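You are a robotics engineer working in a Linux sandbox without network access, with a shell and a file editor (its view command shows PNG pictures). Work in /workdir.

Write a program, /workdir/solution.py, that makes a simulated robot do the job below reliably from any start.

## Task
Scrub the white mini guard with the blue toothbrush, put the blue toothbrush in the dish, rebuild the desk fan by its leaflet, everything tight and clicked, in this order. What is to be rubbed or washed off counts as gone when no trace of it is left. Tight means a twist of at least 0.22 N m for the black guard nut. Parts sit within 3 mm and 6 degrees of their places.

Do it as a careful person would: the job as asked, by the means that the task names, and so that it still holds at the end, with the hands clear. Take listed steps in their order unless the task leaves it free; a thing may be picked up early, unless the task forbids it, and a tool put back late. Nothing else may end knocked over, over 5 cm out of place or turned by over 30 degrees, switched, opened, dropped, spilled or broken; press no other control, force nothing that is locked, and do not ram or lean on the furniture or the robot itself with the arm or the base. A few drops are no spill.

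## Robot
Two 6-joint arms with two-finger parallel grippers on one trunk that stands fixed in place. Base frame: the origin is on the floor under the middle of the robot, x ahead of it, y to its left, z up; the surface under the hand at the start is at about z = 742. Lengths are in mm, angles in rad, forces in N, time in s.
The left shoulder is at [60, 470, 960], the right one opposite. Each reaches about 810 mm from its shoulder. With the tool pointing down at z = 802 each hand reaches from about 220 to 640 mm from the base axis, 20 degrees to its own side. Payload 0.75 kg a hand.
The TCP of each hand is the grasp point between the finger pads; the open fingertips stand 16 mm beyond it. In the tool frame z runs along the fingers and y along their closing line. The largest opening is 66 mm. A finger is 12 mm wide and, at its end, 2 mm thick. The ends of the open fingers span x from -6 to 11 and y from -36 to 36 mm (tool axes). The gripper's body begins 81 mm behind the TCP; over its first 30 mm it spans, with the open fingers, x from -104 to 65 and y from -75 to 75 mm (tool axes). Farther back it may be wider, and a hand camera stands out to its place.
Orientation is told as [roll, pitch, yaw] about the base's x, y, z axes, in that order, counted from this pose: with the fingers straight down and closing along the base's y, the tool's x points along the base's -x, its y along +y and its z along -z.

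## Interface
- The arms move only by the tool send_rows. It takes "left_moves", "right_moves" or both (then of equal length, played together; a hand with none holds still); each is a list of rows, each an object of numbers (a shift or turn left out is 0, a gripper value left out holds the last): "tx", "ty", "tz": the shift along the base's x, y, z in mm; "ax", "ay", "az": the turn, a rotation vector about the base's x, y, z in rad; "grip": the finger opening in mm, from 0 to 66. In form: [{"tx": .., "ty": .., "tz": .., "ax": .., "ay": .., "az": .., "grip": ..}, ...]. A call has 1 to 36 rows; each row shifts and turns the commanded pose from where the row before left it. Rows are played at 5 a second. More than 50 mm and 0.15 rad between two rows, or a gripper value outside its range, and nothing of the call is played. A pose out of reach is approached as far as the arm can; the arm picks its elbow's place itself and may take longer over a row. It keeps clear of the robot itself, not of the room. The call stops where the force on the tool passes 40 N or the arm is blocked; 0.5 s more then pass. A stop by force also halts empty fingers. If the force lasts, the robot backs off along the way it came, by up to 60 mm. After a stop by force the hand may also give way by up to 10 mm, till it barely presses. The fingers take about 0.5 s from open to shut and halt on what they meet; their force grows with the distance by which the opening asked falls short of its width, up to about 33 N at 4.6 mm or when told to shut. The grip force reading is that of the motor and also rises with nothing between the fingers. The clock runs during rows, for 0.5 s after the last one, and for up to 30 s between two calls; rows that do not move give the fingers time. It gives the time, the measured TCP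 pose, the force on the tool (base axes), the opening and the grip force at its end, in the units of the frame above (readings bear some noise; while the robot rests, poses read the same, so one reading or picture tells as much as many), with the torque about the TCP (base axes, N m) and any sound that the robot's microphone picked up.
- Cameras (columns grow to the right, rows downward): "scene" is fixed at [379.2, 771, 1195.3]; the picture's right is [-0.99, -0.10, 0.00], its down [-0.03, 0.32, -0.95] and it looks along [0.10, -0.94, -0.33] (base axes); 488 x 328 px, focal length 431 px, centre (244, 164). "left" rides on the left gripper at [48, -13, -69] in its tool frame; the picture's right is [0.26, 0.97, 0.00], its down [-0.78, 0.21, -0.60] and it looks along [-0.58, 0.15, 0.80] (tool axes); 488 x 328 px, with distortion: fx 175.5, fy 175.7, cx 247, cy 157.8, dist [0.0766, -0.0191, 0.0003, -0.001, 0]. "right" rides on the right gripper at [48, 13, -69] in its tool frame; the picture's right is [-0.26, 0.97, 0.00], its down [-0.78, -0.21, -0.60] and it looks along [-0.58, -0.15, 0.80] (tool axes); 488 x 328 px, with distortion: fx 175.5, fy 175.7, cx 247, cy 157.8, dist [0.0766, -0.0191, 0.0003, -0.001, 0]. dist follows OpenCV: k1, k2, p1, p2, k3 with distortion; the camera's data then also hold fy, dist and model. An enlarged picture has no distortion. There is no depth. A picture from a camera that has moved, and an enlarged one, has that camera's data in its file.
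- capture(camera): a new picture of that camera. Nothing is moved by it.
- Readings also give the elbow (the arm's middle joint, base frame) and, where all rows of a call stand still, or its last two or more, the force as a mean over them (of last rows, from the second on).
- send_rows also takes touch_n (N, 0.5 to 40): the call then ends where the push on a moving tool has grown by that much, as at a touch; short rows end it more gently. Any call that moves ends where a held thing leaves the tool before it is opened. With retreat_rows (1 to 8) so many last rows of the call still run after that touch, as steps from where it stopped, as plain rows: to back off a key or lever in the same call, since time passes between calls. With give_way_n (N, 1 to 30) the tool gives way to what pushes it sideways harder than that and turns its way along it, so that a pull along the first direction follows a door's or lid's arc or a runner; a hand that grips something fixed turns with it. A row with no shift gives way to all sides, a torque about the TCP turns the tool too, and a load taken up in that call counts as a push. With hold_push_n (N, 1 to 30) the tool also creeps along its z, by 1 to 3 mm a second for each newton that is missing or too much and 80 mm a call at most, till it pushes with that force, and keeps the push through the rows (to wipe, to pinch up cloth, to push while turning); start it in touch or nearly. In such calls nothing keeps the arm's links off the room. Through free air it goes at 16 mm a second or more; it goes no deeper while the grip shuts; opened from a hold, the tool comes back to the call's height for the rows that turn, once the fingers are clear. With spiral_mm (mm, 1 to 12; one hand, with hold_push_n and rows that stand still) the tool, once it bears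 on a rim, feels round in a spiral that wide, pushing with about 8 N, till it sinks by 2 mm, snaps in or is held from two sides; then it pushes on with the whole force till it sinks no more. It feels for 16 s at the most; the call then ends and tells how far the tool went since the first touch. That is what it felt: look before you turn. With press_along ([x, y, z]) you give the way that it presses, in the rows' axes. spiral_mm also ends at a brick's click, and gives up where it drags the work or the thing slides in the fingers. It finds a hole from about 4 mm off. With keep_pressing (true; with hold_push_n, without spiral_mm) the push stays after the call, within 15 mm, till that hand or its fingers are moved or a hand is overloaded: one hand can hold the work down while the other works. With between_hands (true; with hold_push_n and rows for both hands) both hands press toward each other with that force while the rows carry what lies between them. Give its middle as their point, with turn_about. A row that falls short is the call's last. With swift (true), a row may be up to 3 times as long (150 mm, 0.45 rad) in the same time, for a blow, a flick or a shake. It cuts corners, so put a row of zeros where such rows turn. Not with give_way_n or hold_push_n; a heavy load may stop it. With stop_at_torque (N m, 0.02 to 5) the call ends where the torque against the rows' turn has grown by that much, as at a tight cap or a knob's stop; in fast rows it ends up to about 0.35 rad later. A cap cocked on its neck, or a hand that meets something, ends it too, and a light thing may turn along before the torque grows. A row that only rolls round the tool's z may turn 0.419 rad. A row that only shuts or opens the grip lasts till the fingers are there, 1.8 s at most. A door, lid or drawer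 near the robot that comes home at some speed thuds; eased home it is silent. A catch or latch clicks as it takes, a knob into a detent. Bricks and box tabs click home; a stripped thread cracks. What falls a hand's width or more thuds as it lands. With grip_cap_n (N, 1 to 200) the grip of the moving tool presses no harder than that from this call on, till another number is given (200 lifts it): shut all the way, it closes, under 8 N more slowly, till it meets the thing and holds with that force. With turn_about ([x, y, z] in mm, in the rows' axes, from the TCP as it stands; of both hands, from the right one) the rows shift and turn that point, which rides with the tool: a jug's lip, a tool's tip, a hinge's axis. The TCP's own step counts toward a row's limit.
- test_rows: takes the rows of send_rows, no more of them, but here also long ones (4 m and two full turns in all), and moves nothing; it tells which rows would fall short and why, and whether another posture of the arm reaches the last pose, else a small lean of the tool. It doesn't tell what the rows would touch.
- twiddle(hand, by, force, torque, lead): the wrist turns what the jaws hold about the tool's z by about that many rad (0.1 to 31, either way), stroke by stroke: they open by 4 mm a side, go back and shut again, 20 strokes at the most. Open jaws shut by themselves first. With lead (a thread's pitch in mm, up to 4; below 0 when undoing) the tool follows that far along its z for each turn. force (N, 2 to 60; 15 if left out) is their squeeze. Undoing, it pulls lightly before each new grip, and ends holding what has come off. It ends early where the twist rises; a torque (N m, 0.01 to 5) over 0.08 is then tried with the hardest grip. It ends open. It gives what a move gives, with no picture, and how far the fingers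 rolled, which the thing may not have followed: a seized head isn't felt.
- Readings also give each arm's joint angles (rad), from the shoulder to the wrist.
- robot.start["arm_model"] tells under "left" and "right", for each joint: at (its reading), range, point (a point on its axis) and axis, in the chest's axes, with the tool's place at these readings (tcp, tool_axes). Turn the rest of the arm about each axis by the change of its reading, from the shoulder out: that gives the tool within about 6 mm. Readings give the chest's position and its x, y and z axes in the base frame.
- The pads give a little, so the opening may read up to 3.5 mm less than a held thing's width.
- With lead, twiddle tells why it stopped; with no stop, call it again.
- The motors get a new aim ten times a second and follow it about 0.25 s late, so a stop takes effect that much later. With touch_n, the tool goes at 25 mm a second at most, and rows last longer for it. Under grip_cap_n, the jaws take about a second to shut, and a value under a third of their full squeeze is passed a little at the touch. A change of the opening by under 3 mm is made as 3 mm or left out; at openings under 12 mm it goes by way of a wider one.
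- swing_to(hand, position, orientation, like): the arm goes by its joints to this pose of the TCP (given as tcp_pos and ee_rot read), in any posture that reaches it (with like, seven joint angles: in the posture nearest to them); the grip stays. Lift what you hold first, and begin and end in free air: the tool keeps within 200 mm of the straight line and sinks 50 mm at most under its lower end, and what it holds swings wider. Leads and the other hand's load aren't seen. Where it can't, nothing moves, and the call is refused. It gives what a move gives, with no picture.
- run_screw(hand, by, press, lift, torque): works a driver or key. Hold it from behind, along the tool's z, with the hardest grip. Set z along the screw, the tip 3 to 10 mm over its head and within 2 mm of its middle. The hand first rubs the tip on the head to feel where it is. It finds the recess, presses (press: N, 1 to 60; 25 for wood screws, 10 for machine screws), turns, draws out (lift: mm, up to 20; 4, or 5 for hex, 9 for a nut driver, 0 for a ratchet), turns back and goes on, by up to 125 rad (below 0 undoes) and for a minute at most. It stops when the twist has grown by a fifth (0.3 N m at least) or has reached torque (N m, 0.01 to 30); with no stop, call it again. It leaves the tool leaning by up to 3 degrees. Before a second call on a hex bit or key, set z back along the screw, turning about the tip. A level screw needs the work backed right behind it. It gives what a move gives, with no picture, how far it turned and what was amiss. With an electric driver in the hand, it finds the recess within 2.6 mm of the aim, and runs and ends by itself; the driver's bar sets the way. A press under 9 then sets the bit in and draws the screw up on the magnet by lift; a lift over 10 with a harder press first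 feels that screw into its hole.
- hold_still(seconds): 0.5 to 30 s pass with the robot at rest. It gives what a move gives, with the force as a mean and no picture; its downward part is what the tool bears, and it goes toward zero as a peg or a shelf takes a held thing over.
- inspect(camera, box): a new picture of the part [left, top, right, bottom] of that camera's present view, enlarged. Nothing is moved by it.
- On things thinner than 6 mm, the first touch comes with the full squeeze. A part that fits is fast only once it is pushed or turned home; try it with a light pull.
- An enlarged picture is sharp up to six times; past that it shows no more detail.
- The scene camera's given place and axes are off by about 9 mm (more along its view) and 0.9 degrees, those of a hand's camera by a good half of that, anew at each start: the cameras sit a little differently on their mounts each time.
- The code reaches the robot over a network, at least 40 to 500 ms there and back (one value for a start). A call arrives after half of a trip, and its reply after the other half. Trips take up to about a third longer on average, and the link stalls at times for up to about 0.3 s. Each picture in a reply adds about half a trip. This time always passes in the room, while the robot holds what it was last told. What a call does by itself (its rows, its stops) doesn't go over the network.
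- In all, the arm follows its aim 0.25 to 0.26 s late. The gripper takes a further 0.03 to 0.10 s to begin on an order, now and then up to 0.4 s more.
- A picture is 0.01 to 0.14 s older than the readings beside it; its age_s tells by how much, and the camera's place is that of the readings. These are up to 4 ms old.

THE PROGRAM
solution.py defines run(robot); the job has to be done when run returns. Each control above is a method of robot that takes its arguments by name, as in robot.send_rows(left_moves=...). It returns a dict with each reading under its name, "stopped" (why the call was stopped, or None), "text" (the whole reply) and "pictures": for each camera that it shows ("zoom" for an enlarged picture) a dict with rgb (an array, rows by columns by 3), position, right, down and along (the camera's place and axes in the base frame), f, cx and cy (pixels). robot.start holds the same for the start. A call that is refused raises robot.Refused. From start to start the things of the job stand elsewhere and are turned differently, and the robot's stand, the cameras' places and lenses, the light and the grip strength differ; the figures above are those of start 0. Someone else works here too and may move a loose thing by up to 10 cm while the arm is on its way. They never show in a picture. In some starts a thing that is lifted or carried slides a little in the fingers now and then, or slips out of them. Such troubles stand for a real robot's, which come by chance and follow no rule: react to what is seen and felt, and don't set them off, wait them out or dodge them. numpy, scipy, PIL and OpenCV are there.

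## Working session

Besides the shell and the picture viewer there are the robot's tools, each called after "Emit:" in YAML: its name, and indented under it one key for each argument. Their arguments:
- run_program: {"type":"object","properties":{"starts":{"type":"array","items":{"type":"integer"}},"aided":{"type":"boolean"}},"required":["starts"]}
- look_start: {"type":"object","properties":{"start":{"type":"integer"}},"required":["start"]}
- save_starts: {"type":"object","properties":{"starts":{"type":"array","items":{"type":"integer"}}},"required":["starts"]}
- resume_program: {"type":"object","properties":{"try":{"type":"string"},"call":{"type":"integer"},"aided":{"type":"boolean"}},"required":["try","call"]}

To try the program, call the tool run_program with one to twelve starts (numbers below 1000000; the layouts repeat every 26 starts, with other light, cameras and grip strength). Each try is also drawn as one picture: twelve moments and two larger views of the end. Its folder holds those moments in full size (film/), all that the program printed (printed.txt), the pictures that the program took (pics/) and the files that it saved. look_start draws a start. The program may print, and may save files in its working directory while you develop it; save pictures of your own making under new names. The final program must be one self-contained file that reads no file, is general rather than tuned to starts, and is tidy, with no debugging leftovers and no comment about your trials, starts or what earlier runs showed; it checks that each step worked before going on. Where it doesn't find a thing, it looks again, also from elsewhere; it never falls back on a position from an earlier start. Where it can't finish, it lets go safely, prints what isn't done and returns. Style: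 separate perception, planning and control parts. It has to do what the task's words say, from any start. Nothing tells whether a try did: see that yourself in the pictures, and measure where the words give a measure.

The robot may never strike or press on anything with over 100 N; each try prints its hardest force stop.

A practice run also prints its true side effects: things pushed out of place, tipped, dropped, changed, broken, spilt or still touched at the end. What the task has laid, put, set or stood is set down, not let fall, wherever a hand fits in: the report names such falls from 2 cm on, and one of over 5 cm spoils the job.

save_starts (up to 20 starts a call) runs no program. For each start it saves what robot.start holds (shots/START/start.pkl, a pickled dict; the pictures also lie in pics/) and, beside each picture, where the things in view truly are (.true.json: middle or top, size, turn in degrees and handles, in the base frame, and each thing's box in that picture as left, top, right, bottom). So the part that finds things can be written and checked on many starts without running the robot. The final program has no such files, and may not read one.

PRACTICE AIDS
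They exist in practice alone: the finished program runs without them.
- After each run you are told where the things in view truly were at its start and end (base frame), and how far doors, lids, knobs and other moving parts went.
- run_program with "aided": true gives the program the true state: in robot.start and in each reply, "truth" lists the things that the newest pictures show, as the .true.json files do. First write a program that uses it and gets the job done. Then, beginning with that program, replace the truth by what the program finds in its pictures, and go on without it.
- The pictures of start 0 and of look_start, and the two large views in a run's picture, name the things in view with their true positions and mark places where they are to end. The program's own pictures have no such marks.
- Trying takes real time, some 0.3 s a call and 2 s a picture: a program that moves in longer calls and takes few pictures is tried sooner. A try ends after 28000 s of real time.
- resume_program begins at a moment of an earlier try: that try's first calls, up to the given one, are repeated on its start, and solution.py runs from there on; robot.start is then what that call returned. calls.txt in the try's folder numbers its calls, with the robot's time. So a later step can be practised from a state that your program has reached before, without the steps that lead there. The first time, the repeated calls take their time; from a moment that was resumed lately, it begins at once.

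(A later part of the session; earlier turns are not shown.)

View /workdir/v/a.png

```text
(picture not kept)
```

```bash
cd /workdir && cat src/70_hands.py
```

```text
# ======================================================================
# Control: looking at things and handling them
# ======================================================================

class Askew(Trouble):
    """A held thing can't be made out where the fingers should have it."""


# The left camera's place, the point that it looks at and the hand's yaw; the right arm mirrors them.
SURVEY = [((300, 200, 1090), (430, 0), 1.1), ((450, 330, 1060), (480, 100), 0.8), ((240, 300, 1050), (560, 150), 0.5),
          ((330, 230, 1150), (620, -40), 0.2), ((470, 220, 1080), (620, 200), 0.0), ((250, 220, 1040), (400, -60), -0.2),
          ((330, 400, 1080), (500, 80), -0.5), ((260, 330, 1140), (560, -20), -0.8), ((500, 330, 1060), (560, 0), -1.1),
          ((380, 260, 1050), (400, 200), -1.4), ((300, 420, 1100), (560, 200), -1.6), ((520, 300, 1120), (420, -20), -1.9),
          ((400, 330, 1060), (330, 40), -2.3), ((460, 280, 1100), (520, 120), -2.7)]
BRUSH_PARKING = pose(tool_rotation(0.5), [300, -270, 990])


def survey_pose(kin, eye, target, yaw):
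    mirror = np.array([1, -kin.sign, 1])
    R = tool_rotation(-yaw * kin.sign)
    looks, wanted = R @ unit([-0.3, -0.1 * kin.sign, 0.96]), unit(mirror * (np.r_[target, 750] - eye))
    R = rot(unit(np.cross(looks, wanted)) * math.acos(looks @ wanted)) @ R
    return pose(R, mirror * eye - R @ kin.nominal_mount[:3, 3])


class Hands:
    """What both arms can do with the things on the bench."""

    def __init__(self, robot):
        self.link = Link(robot)
        self.arms = {side: Arm(self.link, side) for side in SIDES}
        self.bench = Bench()
        self.planner = Planner(self.bench, {side: arm.kin for side, arm in self.arms.items()})
        self.survey_shifts = itertools.cycle((0, 40, 80))

    def other(self, arm):
        return next(a for a in self.arms.values() if a is not arm)

    def obstacles(self, arm):
        """The solids that an arm has to keep clear of, the other hand among them."""
        other = self.other(arm)
        hand = [solid(z - 20, z + 20, x, y, r=20) for x, y, z in apply(other.pose, hand_points(round(other.opening))[::2])]
        return np.vstack([self.bench.solids(arm.load, other.load), hand])

    def travel(self, arm, goal):
        legs = route(arm.kin, arm.pose, goal, arm.points, self.obstacles(arm), self.bench.floor(goal[:3, 3]))
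        for leg in legs:
            arm.follow(leg, 24 if arm.load else 34)
            if arm.adrift or leg is legs[-1]:
                arm.come_to_rest()

    def park(self, arm):
        goal = BRUSH_PARKING if arm.load is self.bench.brush and arm.side == "right" else arm.parking
        if norm(difference(arm.pose, goal)[:3]) > 40:
            self.travel(arm, goal)

    def use(self, side):
        """An arm, once the other one is out of its way."""
        self.park(self.other(self.arms[side]))
        return self.arms[side]

    def holder(self, thing):
        return next((arm for arm in self.arms.values() if arm.load is thing), None)

    # ---- looking

    def survey(self):
        """Wide and narrow views of the whole bench from every empty hand, from other places than last time."""
        arms, wide, narrow = [arm for arm in self.arms.values() if arm.load is None], [], []
        shift = next(self.survey_shifts)
        for arm in arms:
            if arm.opening < 60:
                arm.set_fingers(66)
        for eye, target, yaw in SURVEY:
            ways = {arm: arm.kin.joints(survey_pose(arm.kin, np.add(eye, [0, shift, 0]), target, yaw)) - arm.joints for arm in arms}
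            shares = eased(3 + int(max(np.abs(way * [13, 13, 11, 7, 9, 8]).max() for way in ways.values())))
            self.link.play({arm: arm.aims(arm.joints + np.outer(shares, way)) for arm, way in ways.items()}, rest=2)
            wide += [arm.picture() for arm in arms]
            narrow += [arm.enlarged(Arm.STEADY_BOX) for arm in arms]
        for arm in arms:
            self.park(arm)
        return wide, narrow

    def get_bearings(self):
        """Calibrates the arms and finds the things."""
        for arm in self.arms.values():
            arm.anchor()
        wide, narrow = self.survey()
        if calibrate(narrow, [arm.kin for arm in self.arms.values()]) > 1.5:
            raise Trouble("the pictures of the hands' cameras do not agree")
        for view in wide:
            view.place()
        if missing := self.bench.take_stock(wide, narrow):
            raise Trouble("not found: " + ", ".join(thing.part.name for thing in missing))
        self.bench.furnish()

    def face(self, arm, target, distance, turn=0.0, lean=0.0, aim=0.13):
        self.travel(arm, vantage(arm.kin, target, distance, arm.points, self.obstacles(arm), turn, lean, aim))

    @staticmethod
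    def glance(arm, thing):
        return arm.close_up(thing.middle, thing.part.radius + 16)

    @staticmethod
    def match(thing, views, freedom, reach=10.0):
        """Corrects a thing's pose by these views of it."""
        fit = thing.part.fit_near(thing.pose, views, freedom, reach)
        if thing.part.rating(fit) < GOOD_FIT:
            raise Lost(thing)
        thing.pose = fit.pose

    def two_views(self, arm, thing):
        """Close views from two sides; a leaning guard shows its face only from above."""
        views, leaning = [], isinstance(thing.part, Guard) and tilt_of(thing.pose) > 0.4
        for turn in (-0.8, 0.8):
            self.face(arm, thing.middle, 150 + 0.8 * thing.part.radius, turn, 0.0 if leaning else 0.35, 0.2)
            views.append(self.glance(arm, thing))
        return views

    def measure(self, arm, thing, freedom):
        """Corrects a thing's pose by close views from two sides."""
        self.match(thing, self.two_views(arm, thing), freedom)

    def watcher(self, point):
        """The arm that is best placed to look at a point, with its fingers out of the way."""
        arm = self.use(min(self.arms.values(), key=lambda a: norm(point - a.kin.shoulder)).side)
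        if arm.load is None and arm.opening < 60:
            arm.set_fingers(66)
        return arm

    def examine(self, thing, guess):
        """Sees from close by how a thing lies that may have tipped or turned over; tells whether it is there."""
        part, seen = thing.part, dataclasses.replace(thing, pose=guess)
        fit = part.fit_tumbled(guess, self.two_views(self.watcher(seen.middle), seen), self.bench.floor(seen.middle))
        say('   examined',part.name,'%.2f'%part.rating(fit),fit.pose[:3,3],'yaw %.2f roll %.2f tilt %.2f'%(yaw_of(fit.pose),roll_of(fit.pose),tilt_of(fit.pose))) #DEV
        if part.rating(fit) > part.sure_fit:
            thing.pose, thing.lost = self.bench.levelled(part, fit.pose), False
        return not thing.lost

    def look_round(self, centre):
        """Wide and narrow views of the area round a place, and that area."""
        arm, wide, narrow = self.watcher(centre), [], []
        for turn, lean in ((-1.4, 0.1), (-0.6, 0.2), (0.0, -0.1), (0.6, 0.2), (1.4, 0.1)):
            self.face(arm, centre, 360, turn, lean, 0.33)
            wide.append(arm.picture())
            narrow.append(arm.enlarged(Arm.STEADY_BOX))
        return wide, narrow, centre[:2] + [[-140], [140]]

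    def look_all_over(self):
        for arm in self.arms.values():
            self.park(arm)
        return *self.survey(), self.bench.motor.pose[:2, 3] + MAT + [[-60], [60]]

    def search(self, thing):
        """Looks for a lost thing round where it was last seen, then all over the bench."""
        for look in (functools.partial(self.look_round, self.bench.standing(thing.middle)[:3, 3]), self.look_all_over):
            found = self.bench.find_again(thing, *look())
            if found is not None and self.examine(thing, found):
                return
        raise Trouble(f"the {thing.part.name} can't be found")

    def check_grasp(self, arm):
        """Sees how the held thing sits in the fingers by now.

        A hand hides the brush from its own camera, so it shows it to the other one.
        """
        thing, watcher = arm.load, arm
        if thing is self.bench.brush:
            self.park(arm)
            watcher = self.other(arm)
            self.face(watcher, (arm.pose @ inverse(arm.grasp))[:3, 3] + 15 * UP, 380, 0.0, 0.9)
        thing.pose = arm.pose @ inverse(arm.grasp)
        views = [self.glance(watcher, thing)]
        if watcher is not arm:
            views.append(arm.close_up(apply(thing.pose, BRUSH_HEAD), 30))
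        fit = fit_held(thing.part.edges, thing.pose, views, arm.pose)
        if fit.share < GOOD_FIT:
            raise Askew(f"the {thing.part.name} does not sit in the fingers as it should")
        thing.pose, arm.grasp = fit.pose, inverse(fit.pose) @ arm.pose

    # ---- handling

    def take(self, arm, thing, grasp, freedom):
        """Closes in on a thing from just before it, and grips it."""
        arm.reach(backed(thing.pose @ grasp.tool, 16), 12, 1.5)
        self.match(thing, [self.glance(arm, thing)], freedom, 6)
        arm.reach(thing.pose @ grasp.tool, 6, 0.7)
        arm.set_fingers(0)
        missed = apply(inverse(thing.pose @ grasp.tool), arm.pose[:3, 3])
        if arm.opening < 0.5 or abs(arm.opening - thing.part.width) > 3.5:
            arm.set_fingers(thing.part.opening)
            arm.line(backed(arm.pose, 40))
            raise Lost(thing)
        arm.load, arm.grasp = thing, grasp.tool @ pose(p=missed * [1, 0, 1])

    @staticmethod
    def release(arm, place=None):
        """Lets go of a thing that rests at a known place, or else just where the hand has it."""
        thing = arm.load
        thing.pose = arm.pose @ inverse(arm.grasp) if place is None else place
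        arm.relax()
        arm.set_fingers(thing.part.opening)
        arm.load = None
        arm.line(backed(arm.pose, 40))

    def pick(self, thing, leg):
        if load := self.arms[leg.side].load:
            self.put_back(load)
            raise Trouble(f"the {load.part.name} had to be set down first")
        arm, thing.pose = self.use(leg.side), leg.start
        turn = 0.04 if thing.part.period else 0.001
        arm.set_fingers(thing.part.opening)
        standoffs, solids = [backed(thing.pose @ leg.grasp.tool, way) for way in (55, 42, 30)], self.bench.solids(thing)
        self.travel(arm, min(standoffs, key=lambda T: round(crowding(apply(T, arm.points), solids))))
        self.match(thing, [self.glance(arm, thing)], leeway(5, 0.5, 0.005, turn), 13)
        self.take(arm, thing, leg.grasp, leeway(2, 0.3, 0.003, turn / 4))
        thing.came_from = thing.pose
        arm.line(raised(arm.pose, 3), 3)
        return arm

    def set_down(self, arm, place):
        """Sets the held thing down; if its hold can't be made out, it has to be looked for afterward."""
        thing = arm.load
        if thing is not self.bench.brush:
            self.travel(arm, raised(place @ arm.grasp, 22))
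        try:
            self.check_grasp(arm)
        except Askew:
            thing.lost = True
        if strain(arm.kin, place @ arm.grasp) == math.inf:
            place = self.planner.resting_place(thing, arm.side, arm.grasp)
        self.travel(self.use(arm.side), raised(place @ arm.grasp, 22))
        arm.reach(raised(place @ arm.grasp, 6), 8, 1.5)
        arm.line(raised(place @ arm.grasp, -1.5), 3)
        self.release(arm, place)

    def carry(self, thing, leg):
        self.set_down(self.pick(thing, leg), leg.end)

    def put_back(self, thing):
        """Sets a thing down, if a hand holds it."""
        if arm := self.holder(thing):
            self.set_down(self.use(arm.side), self.planner.resting_place(thing, arm.side, arm.grasp))

    def touch(self, side, place):
        """Lays the tips of the shut fingers on something from above; returns the arm."""
        arm = self.use(side)
        arm.set_fingers(0)
        self.travel(arm, raised(place, 15))
        arm.reach(raised(place, 4), 6)
        arm.line(raised(place, -2), 3)
        return arm

    def turn_in_place(self, arm, turn):
        """Turns a thing that has just been picked up, low over the mat, and goes on holding it down there."""
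        thing = arm.load
        start, end = thing.pose, thing.pose @ turn
        arm.follow([arm.pose] + [raised(T, 9) @ arm.grasp for T in [start] + between(start, end, 10, 0.06)], 18)
        self.check_grasp(arm)
        arm.reach(raised(end @ arm.grasp, 4), 6, 2)
        arm.line(raised(end @ arm.grasp, -2), 3)
        thing.pose = thing.came_from = end

    def fit_on(self, arm, seat, gates):
        """Threads the held part onto its seat, lining it up at each of the heights where something enters it."""
        top = gates[0] + 3
        self.travel(arm, raised(seat @ arm.grasp, top + 10))
        for offset in [np.zeros(3), np.zeros(3), *(1.6 * spokes(5))]:
            arm.settle(raised(seat @ arm.grasp, top + 10), 2)
            self.check_grasp(arm)
            if not self.planner.can_seat(arm.load, arm.side, seat @ arm.grasp, top):
                raise Askew(f"the {arm.load.part.name} has shifted too far in the fingers")
            if self.descend(arm, shifted(seat, offset) @ arm.grasp, gates):
                self.check_grasp(arm)
                if arm.load.pose[2, 3] - seat[2, 3] < 4.6:
                    return
            arm.line(raised(seat @ arm.grasp, top + 10), 6)
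        raise Trouble(f"the {arm.load.part.name} does not go onto its seat")

    @staticmethod
    def descend(arm, goal, gates):
        """Lowers the hand to the goal past each gate, feeling round where it is held up; tells whether it got there.

        A leaning hand that is held up yields forward and so jams the part on its pin; drawing it back frees it.
        """
        for gate in gates:
            below = raised(goal, gate - 9)
            arm.reach(raised(goal, gate + 3), 6)
            arm.line(below, 3)
            for radius in (1.5, 2.5, None):
                if arm.pose[2, 3] - below[2, 3] < 5:
                    break
                if radius is None:
                    return False
                say('   feel',difference(arm.pose,goal)[:3],arm.reading('ft_force')) #DEV
                arm.circle(raised(below, -1), radius)
        arm.line(raised(goal, -2.5), 4)
        if arm.pose[2, 3] - goal[2, 3] > 2.5:
            say('   jam',difference(arm.pose,goal)[:3],arm.reading('ft_force')) #DEV
            arm.circle(shifted(raised(goal, -2.5), -4 * goal[:3, 2] * [1, 1, 0]), 1.5)
        return True

    def recover(self):
        """After trouble: notes what has left the fingers and where a hand was stopped, and lifts the hands clear."""
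        for arm in self.arms.values():
            if arm.adrift:
                self.planner.mishaps.append(arm.pose)
            arm.come_to_rest()
            if arm.load is not None:
                arm.load.pose, arm.load.lost = arm.pose @ inverse(arm.grasp), False
                if arm.has_lost_load:
                    arm.load.lost, arm.load.mounted, arm.load = True, False, None
            if arm.pose[2, 3] < 940:
                arm.line(raised(arm.pose, 15) if arm.load else backed(arm.pose, 40), 8)
```

```bash
cd /workdir && cat src/50_plan.py
```

```text
# ======================================================================
# Planning: postures and routes
# ======================================================================

class Trouble(Exception):
    """A step did not go as planned; it may be tried again."""


class Lost(Trouble):
    """A thing has to be looked for anew."""

    def __init__(self, thing, reason="is not where it was"):
        super().__init__(f"the {thing.part.name} {reason}")
        thing.lost, thing.mounted = True, False


REACH = 596.0
ROUTE_MARGIN = 22.0


@functools.lru_cache(maxsize=None)
def hand_points(opening):
    """Points on the gripper's surface, in the tool frame."""
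    points = [(x, s * (opening / 2 + y), z) for s in BOTH
              for z, back, front, thick in ((16, -3, 8, 2), (8, -6, 10, 6), (0, -9, 13, 10), (-20, -17, 19, 16), (-44, -27, 27, 24))
              for x, y in ((back, 0), (front, 0), (back / 2, thick), (front / 2, thick))]
    points += [(x, y, -75) for x in (-18, 0, 18) for y in (-75, -55, -35, 35, 55, 75)]
    points += [(x, y, -95) for x in (-30, 30) for y in (-75, -45, -15, 15, 45, 75)]
    points += [(x, y, z) for x, z in ((50, -68), (65, -79), (-52, -92), (-70, -92), (-88, -92), (-106, -92)) for y in (-24, -8, 8, 24)]
    points += [(x, y, z) for x, z in ((65, -95), (-114, -135)) for y in (-24, 0, 24)]
    return np.vstack([points] + [38 * spokes(6) + z * UP for z in (-130, -175, -225)])


def strain(kin, T):
    """How awkward a tool pose is for an arm; infinite if the arm can't take it."""
    stretch = math.hypot(*kin.wrist(T))
    if stretch > REACH + 4:
        return math.inf
    q = kin.joints(T)
    q[5] -= kin.joint_error[5]
    wrist_bend = q[4] * (1.0 if abs(q[3]) < math.pi / 2 else abs(math.sin(q[3])))
    if (q < kin.LOW).any() or (q > kin.HIGH).any() or wrist_bend < kin.LOW[4]:
        return math.inf
    excess = np.maximum(0, [(stretch - 550) / 28, (stretch - 593) / 2.5, (q[1] - 1.15) / 0.015, (0.5 - wrist_bend) / 0.2,
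                            (abs(q[5]) - 2.85) / 0.12])
    return excess @ excess + 0.15 * (q[3] ** 2 + q[5] ** 2)


def crowding(points, solids, wanted=12.0):
    """A cost that grows as the points come nearer to the solids than is wanted."""
    return float(((np.maximum(0, wanted - gaps(points, solids)) / wanted) ** 3).sum()) * 12


def posture_cost(kin, T, opening, solids, floor):
    """The cost of bringing the hand to T along its fingers and of lifting it from there."""
    if (cost := strain(kin, T)) == math.inf or (cost := max(cost, strain(kin, raised(T, 25)))) == math.inf:
        return math.inf
    points = apply(T, hand_points(opening))
    fingers = hand_points(opening)[:, 2] > -50
    grazing = max(0.0, floor + 1 - points[fingers, 2].min())
    if grazing > 4 or points[~fingers, 2].min() < floor + 12:
        return math.inf
    tight = crowding(np.vstack([points, points - 30 * T[:3, 2]]), solids)
    return math.inf if tight > 12 and gaps(points, solids).min() < -0.5 else cost + tight + 30 * math.sqrt(grazing)


def within_reach(kin, T, slack=0.5):
    """T, drawn in level toward the shoulder if the arm is too short for it, and tilted if the wrist can't bend so far."""
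    wrist = kin.wrist(T)
    share = math.sqrt(max(0.0, (REACH + slack) ** 2 - wrist[2] ** 2)) / norm(wrist[:2])
    q = kin.joints(shifted(T, wrist * [1, 1, 0] * min(0.0, share - 1)))
    q[4] = min(q[4], kin.HIGH[4] + 0.02)
    return kin.forward(q)


def vertical(kin, T, z):
    """Poses from T up to the height z."""
    return [within_reach(kin, P) for P in [T] + between(T, raised(T, max(0.0, z - T[2, 3])), 10, 1)]


def sweep(kin, A, B):
    """Poses from A to B that keep a held thing level if the wrist allows it, whichever way it has to turn."""
    def split(T):
        M = T[:3, :3] @ TOOL_DOWN
        yaw = math.atan2(M[1, 0] - M[0, 1], M[0, 0] + M[1, 1])
        return np.r_[T[:3, 3], rotvec(rot_z(-yaw) @ M), yaw]

    def poses(turn):
        count = 2 + int(max(norm(b[:3] - a[:3]) / 14, norm(b[3:6] - a[3:6]) / 0.05, abs(turn) / 0.1))
        return [within_reach(kin, pose(rot_z(v[6]) @ rot(v[3:6]) @ TOOL_DOWN, v[:3]))
                for v in np.linspace(a, np.r_[b[:6], a[6] + turn], count)]

    a, b = split(A), split(B)
    short = wrap(b[6] - a[6])
    for turn in (short, short - math.copysign(2 * math.pi, short)):
        path = poses(turn)
        q = np.array([kin.joints(T) for T in path])
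        if np.abs(np.diff(q, axis=0)).max() < 0.8 and np.abs(q[:, 3::2]).max() <= max(2.95, np.abs(q[[0, -1], 3::2]).max()):
            return path
    return [kin.forward(angles) for angles in np.linspace(kin.joints(A), kin.joints(B), 50)]


def way_out(kin, T, points, solids):
    """The pose beside T, or T itself, from which the hand can rise most freely."""
    def cost(shift):
        start = within_reach(kin, shifted(T, shift))
        path = between(T, start, 8, 1) + vertical(kin, start, TABLE_Z + 230)[1:]
        return 0.02 * norm(shift) + sum(crowding(apply(P, points), solids, min(18.0, 6 + norm((P - T)[:3, 3]) / 8)) for P in path)

    room = np.array([gaps(apply(P, points), solids) for P in vertical(kin, T, TABLE_Z + 230)])
    if (room > np.minimum(room[0] - 1, 10)).all():
        return T
    solids = solids[room.min(0) < 140]
    shifts = [np.zeros(3)] + [d * way + rise * UP for way in spokes(12)
                              for d, rise in ((15, 3), (35, 3), (60, 3), (30, 30), (60, 45), (90, 30), (90, 60), (125, 60))]
    return within_reach(kin, shifted(T, min(shifts, key=cost)))


def route(kin, start, goal, points, solids, floor):
    """Legs of poses that take these points of the tool from start to goal, no higher than need be."""
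    ends = [way_out(kin, T, points, solids) for T in (start, goal)]
    solids = np.vstack([solids, block((0, 1500), (-1500, 1500), floor)])
    best, legs = -math.inf, None
    for z in np.arange(min(start[2, 3], goal[2, 3], 1090), 1100, 15):
        up, down = (vertical(kin, T, z) for T in ends)
        across = sweep(kin, up[-1], down[-1])
        room = gaps(np.vstack([apply(T, points) for T in across]), solids).min()
        if room > best + 1:
            best, legs = room, [[start, up[0]], up, across, down[::-1], [down[0], goal]]
        if room >= ROUTE_MARGIN:
            break
    if best < 3:
        raise Trouble("there is no free way for the hand")
    return [leg for leg in legs if not is_near(leg[0], leg[-1], 0.5)]


def vantage(kin, target, distance, points, solids, turn=0.0, lean=0.0, aim=0.13):
    """A free tool pose from which the hand's camera sees the target, about as turned and leaning as asked."""
    def view_from(yaw, slant, far):
        R = tool_rotation(bearing(target - kin.shoulder) + yaw, slant)
        return pose(R, target - R @ (kin.mount[:3, 3] + far * unit([-aim, -0.04 * kin.sign, 1])))

    def cost(choice):
        T = view_from(*choice)
        away = 12 * (choice[0] - turn) ** 2 + 25 * (choice[1] - lean) ** 2 + (choice[2] - distance) / 12
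        return away + strain(kin, T) + 4 * crowding(apply(T, points), solids, 35.0)

    choice = min(itertools.product((turn, turn * 0.6, turn * 0.3), np.arange(-0.1, 1.0, 0.1),
                                   distance + np.array([0, 30, 70, 120])), key=cost)
    return within_reach(kin, view_from(*choice))


# ======================================================================
# Planning: which hand takes what, how, and by way of where
# ======================================================================

Hold = collections.namedtuple("Hold", "cost pose roll")
Leg = collections.namedtuple("Leg", "cost side grasp start end")
Stroke = collections.namedtuple("Stroke", "cost ends hand handle")


def alike(part, T, count):
    """The poses in which a part lies just as it does at T; so many if it is round."""
    return [T @ pose(rot_z(turn)) for turn in np.arange(0, 2 * math.pi - 0.01, part.period or 2 * math.pi / count)]


def least(holds):
    return min((hold.cost for hold in holds.values()), default=math.inf)


class Planner:
    FERRY_COST = 7.0

    def __init__(self, bench, kins):
        self.bench, self.kins = bench, kins
        self.mishaps = []

    def wariness(self, T):
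        """A cost for tool poses like those in which a hand has run into something."""
        offs = [difference(T, mishap) for mishap in self.mishaps if norm((T - mishap)[:3, 3]) < 70]
        return sum(25 * max(0.0, 1 - norm(off[3:]) / 0.8) for off in offs)

    def holds(self, part, T, solids, yaws=60, sides=SIDES):
        """The best hold on a part lying at T, for each hand and grasp that has one."""
        found, poses, floor = {}, alike(part, T, yaws), self.bench.floor(T[:3, 3])
        solids = solids[gaps(apply(T, [50 * UP]), solids) < 160 + part.radius]
        for side in sides:
            for index, grasp in enumerate(part.grasps):
                costs = [posture_cost(self.kins[side], P @ grasp.tool, part.opening, solids, floor) + self.wariness(P @ grasp.tool)
                         for P in poses]
                if min(costs) < math.inf:
                    P = poses[int(np.argmin(costs))]
                    found[side, index] = Hold(min(costs) + grasp.cost / 2, P, self.kins[side].joints(P @ grasp.tool)[5])
        return found

    @staticmethod
    def best_leg(part, taking, leaving):
        """The best carry between two sets of holds; a leaning hand swings wide when it rolls."""
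        best = Leg(math.inf, None, None, None, None)
        for side, index in taking.keys() & leaving.keys():
            first, last, grasp = taking[side, index], leaving[side, index], part.grasps[index]
            cost = first.cost + last.cost + 15 * norm(grasp.tool[:2, 2]) ** 2 * max(0.0, abs(first.roll - last.roll) - 2.2) ** 2
            best = min(best, Leg(cost, side, grasp, first.pose, last.pose), key=lambda leg: leg.cost)
        return best

    def spots(self, part, solids):
        """Free places on the mat for a part, well apart, each with its cost."""
        corner, points, found = self.bench.motor.pose[:2, 3] + MAT + [[35, 20], [-110, -20]], outline(part.solids), []
        for yaw in np.arange(0, part.period or 0.1, math.pi / 6):
            poses = [self.bench.standing(p, yaw) @ part.lying for p in itertools.product(*(np.arange(a, b, 16) for a, b in corner.T))]
            room = np.array([gaps(apply(T, points), solids).min() for T in poses])
            chosen = []
            for i in np.argsort(-room):
                if room[i] > 9 and all(norm(poses[i][:2, 3] - T[:2, 3]) > 35 for T, _ in chosen):
                    chosen.append((poses[i], 25 / room[i]))
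            found += chosen
        return found

    def by_way_of_mat(self, thing, seat, solids, later, stopovers=()):
        """The best leg to a place on the mat, costed with the leg that goes on from there among `later` solids."""
        part = thing.part
        taking, seating = self.holds(part, thing.pose, solids), self.holds(part, seat, later, sides=part.hands)
        best = self.best_leg(part, {}, {})
        for spot, cost in self.spots(part, later) + list(stopovers):
            onward = self.holds(part, spot, later, 16)
            cost += self.FERRY_COST + min(self.best_leg(part, onward, seating).cost,
                                          math.inf if later is solids else least(onward) + 2 * self.FERRY_COST)
            if cost < best.cost:
                leg = self.best_leg(part, taking, onward if later is solids else self.holds(part, spot, solids, 16))
                best = min(best, leg._replace(cost=leg.cost + cost), key=lambda leg: leg.cost)
        return best

    def next_leg(self, thing, seat, stopovers=()):
        """The next carry that brings a thing toward its seat, and whether it ends there."""
        part, solids = thing.part, self.bench.solids(thing)
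        direct = self.best_leg(part, self.holds(part, thing.pose, solids), self.holds(part, seat, solids, sides=part.hands))
        if direct.cost > self.FERRY_COST + 3:
            ferry = self.by_way_of_mat(thing, seat, solids, solids, stopovers)
            if ferry.cost < direct.cost:
                return ferry, False
        if direct.cost == math.inf:
            raise Lost(thing, "lies where no hand can fetch it")
        return direct, True

    def clearing_leg(self, thing, seat, cover):
        """A carry that takes a thing out from where `cover` will overhang it; None if it can stay."""
        solids = self.bench.solids(thing)
        later = np.vstack([solids, cover])
        now, then = (least(self.holds(thing.part, thing.pose, s)) for s in (solids, later))
        above = apply(thing.pose, np.outer(np.arange(0, 200, 10), UP))
        if then < now + 3 and gaps(above, cover).min() > thing.part.radius + 20:
            return None
        leg = self.by_way_of_mat(thing, seat, solids, later)
        return leg if leg.cost < math.inf else None

    def resting_place(self, thing, side, held):
        """Where a hand can best set down a thing as it holds it now, so that it is easy to take again."""
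        part, solids = thing.part, self.bench.solids(thing)

        def cost(T):
            return posture_cost(self.kins[side], T @ held, part.opening, solids, self.bench.floor(T[:3, 3]))

        if part is not BRUSH and tilt_of(thing.came_from) < 0.05 and cost(thing.came_from) < 8:
            return thing.came_from
        options = [(extra + least(self.holds(part, spot, solids, 12, part.hands)), min(alike(part, spot, 12), key=cost))
                   for spot, extra in self.spots(part, solids)]
        lowest, place = min(((extra + cost(T), T) for extra, T in options), key=lambda o: o[0], default=(math.inf, None))
        return place if lowest < math.inf else thing.came_from

    def can_seat(self, thing, side, T, rise):
        """Whether a hand that holds a thing reaches the tool pose T from above, and is free there."""
        free = gaps(apply(T, hand_points(thing.part.width)), self.bench.solids(thing)).min() > -2
        return free and max(norm(self.kins[side].wrist(P)) for P in (T, raised(T, rise))) < REACH + 7

    def best_touch(self, thing, poses):
        """The hand and the one of these tool poses with which shut fingers best touch a thing; None if there is none."""
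        solids, options = self.bench.solids(thing), list(itertools.product(SIDES, poses))
        costs = [10 * norm(T[:2, 2]) ** 2 + posture_cost(self.kins[side], raised(T, 8), 0, solids, TABLE_Z) for side, T in options]
        return options[int(np.argmin(costs))] if min(costs) < math.inf else None

    def pressing_touch(self, thing):
        top = apply(thing.pose, thing.part.height * UP)
        return self.best_touch(thing, [fingertip(top, lean, yaw) for lean in np.arange(0, 0.8, 0.1) for yaw in np.arange(-3, 3, 0.25)])

    def righting_leg(self, cap):
        """A carry that stands a fallen cap up, or else lays it on its side so that the next one can."""
        solids, options = self.bench.solids(cap), []

        def holds(T):
            return self.holds(FALLEN_CAP, T, solids, 2 if abs(T[2, 2]) < 0.8 else 24)

        taking = holds(cap.pose)
        for spot, cost in self.spots(CAP, solids)[:10]:
            standing = holds(spot)
            options.append((cost, self.best_leg(FALLEN_CAP, taking, standing)))
            for lying in (holds(spot @ tipped_cap(bearing(way), math.pi / 2)) for way in spokes(12)):
                onward = 2 * self.FERRY_COST + self.best_leg(FALLEN_CAP, lying, standing).cost
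                options.append((cost + onward, self.best_leg(FALLEN_CAP, taking, lying)))
        extra, leg = min(options, key=lambda option: option[0] + option[1].cost)
        if extra + leg.cost == math.inf:
            raise Lost(cap, "lies where no hand can stand it up")
        return leg

    def rescuing_leg(self):
        """A carry by the handle that brings the brush, however it lies, toward its rest; None if it can be taken as it lies.

        There its head hangs free and rolls it onto its bristles; the hand slants to give that a start.
        """
        brush, rest, options = self.bench.brush, self.bench.brush_rest, []
        here, on_rest = (least(self.holds(BRUSH, T, self.bench.solids(brush), sides=BRUSH.hands)) for T in (brush.pose, rest))
        takeable = abs(roll_of(brush.pose)) < 0.35 and here < math.inf
        if takeable and here < on_rest + 25:
            return None
        roll = round(roll_of(brush.pose) / (math.pi / 2)) * math.pi / 2
        by_handle = dataclasses.replace(brush, part=rolled_brush(roll))
        in_dish = [(raised(T @ by_handle.part.lying, 3), 60) for T in alike(DISH, self.bench.dish.pose, 2)]
        for way, slant in itertools.product(BOTH if abs(roll) > 3 else [np.sign(roll)], (0.8, 0.6, 0.3) if roll else [0.0]):
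            with contextlib.suppress(Trouble):
                seat = rest @ pose(p=[0, -way * (3 + 2 * abs(roll)), 2]) @ brush_roll(roll - way * slant, HANDLE_AXIS)
                leg, _ = self.next_leg(by_handle, seat, in_dish)
                toward_motor = way * rest[:3, 1] @ (self.bench.motor.pose - rest)[:3, 3] > 0
                options.append(leg._replace(cost=leg.cost + 100 * max(0.0, 0.4 + abs(roll) / 8 - slant) + 12 * toward_motor))
        if not options and not takeable:
            raise Lost(brush, "lies where no hand can get at it")
        return min(options, key=lambda leg: leg.cost, default=None)

    def scrubbing_leg(self, brush_held):
        """A carry of the white guard to where it can be turned and both hands reach it well; None if it can stay."""
        guard, later = self.bench.white, self.bench.solids(self.bench.white, self.bench.brush)
        solids = later if brush_held else self.bench.solids(guard)
        swept = np.vstack([outline(WHITE_GUARD.solids[:5]), 123 * spokes(40) + 33 * UP])

        def cost(T):
            left, right = (norm((T[:3, 3] - kin.shoulder)[:2]) for kin in self.kins.values())
            excess = np.maximum(0, [left - 510, right - 660, 370 - T[0, 3], 2 * min(400 - T[0, 3], left - 445)])
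            return 2 * crowding(apply(T, swept), later, 30.0) + excess @ excess / 25 ** 2

        spots = [self.bench.standing(p, yaw_of(guard.pose)) for p in itertools.product(range(320, 520, 10), range(0, 280, 10))]
        spot = min((T for T in spots if gaps(apply(T, swept), solids).min() > 0), key=cost, default=guard.pose)
        if cost(guard.pose) < cost(spot) + 1.5:
            return None
        for sides in (("left",), SIDES) if brush_held else (SIDES,):
            leg = self.best_leg(WHITE_GUARD, *(self.holds(WHITE_GUARD, T, solids, sides=sides) for T in (guard.pose, spot)))
            if leg.cost < math.inf:
                return leg
        return None

    def strokes(self, place, spot, held):
        """The ways, best first, for the right hand to brush a spot on the white guard with only the bristles touching.

        They run toward the shoulder and away from it, since the arm gives way sideways.
        """
        kin, middle = self.kins["right"], apply(place, 53.5 * heading(spot) + 3.5 * UP)
        solids = np.vstack([self.bench.solids(self.bench.brush, self.bench.white), placed(WHITE_GUARD.solids[2:], place)])
        solids = solids[gaps(middle[None], solids) < 200]
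        shapes = apply(held, hand_points(BRUSH.width)), outline(BRUSH.solids[:-1])
        homeward, found = bearing(kin.shoulder - middle), []
        for turn, tilt in itertools.product(np.arange(-1, 1.1, 0.25), np.arange(0.3, 0.8, 0.08)):
            R = rot_z(homeward + turn) @ rot_y(tilt)
            ends = [pose(R, middle + 12 * s * heading(homeward) - R @ BRISTLE_TIP) for s in BOTH]
            cost = strain(kin, ends[1] @ held) + 15 * (tilt - 0.45) ** 2
            if cost < 10:
                hand, handle = (np.vstack([apply(T, points) for T in ends]) for points in shapes)
                cost += 2 * crowding(handle, solids, 18.0) + 2 * crowding(hand, solids, 8.0)
                found.append(Stroke(cost, ends, np.vstack([hand, hand + 50 * UP]), np.vstack([handle, handle + 50 * UP])))
        return sorted((stroke for stroke in found if stroke.cost < 10), key=lambda stroke: stroke.cost)

    def scrubbing_hold(self, held, spots):
        """How the left hand is to grip and turn the white guard, and the strokes for which it then leaves room.

        Clockwise turns are preferred, so that one hold after another brings all spots round.
        """
        guard, kin = self.bench.white, self.kins["left"]
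        solids, floor = self.bench.solids(guard, self.bench.brush), self.bench.floor(guard.middle)
        places = {step: guard.pose @ pose(rot_z(step * math.pi / 8)) for step in range(-7, 3)}
        ways = functools.cache(lambda step, spot: self.strokes(places[step], spot, held))
        options = []
        for half, grasp, steps in itertools.product((0, math.pi), WHITE_GUARD.grasps, (range(0, -8, -1), range(3))):
            grasp = grasp._replace(tool=pose(rot_z(half)) @ grasp.tool)
            tool, worst = guard.pose @ grasp.tool, 0.0
            for step in steps:
                before, tool = kin.joints(tool), places[step] @ grasp.tool
                worst = max(worst, posture_cost(kin, tool, WHITE_GUARD.opening, solids, floor))
                if worst > 10 or abs(kin.joints(tool)[5]) > 2.8 or np.abs(kin.joints(tool) - before).max() > 1.5:
                    break
                holder = apply(tool, hand_points(2))
                free = [next((way for way in ways(step, spot) if cdist(holder, way.handle).min() > 30
                              and cdist(holder, way.hand).min() > 44), None) for spot in spots]
                strokes = [way for way in free if way is not None]
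                cost = worst + grasp.cost + 2 * step + sum(way.cost - 16 for way in strokes)
                options.append((Leg(cost, "left", grasp, guard.pose, places[step]), strokes))
        if not options:
            raise Trouble("the left hand can't hold the white guard")
        return min(options, key=lambda option: option[0].cost)
```

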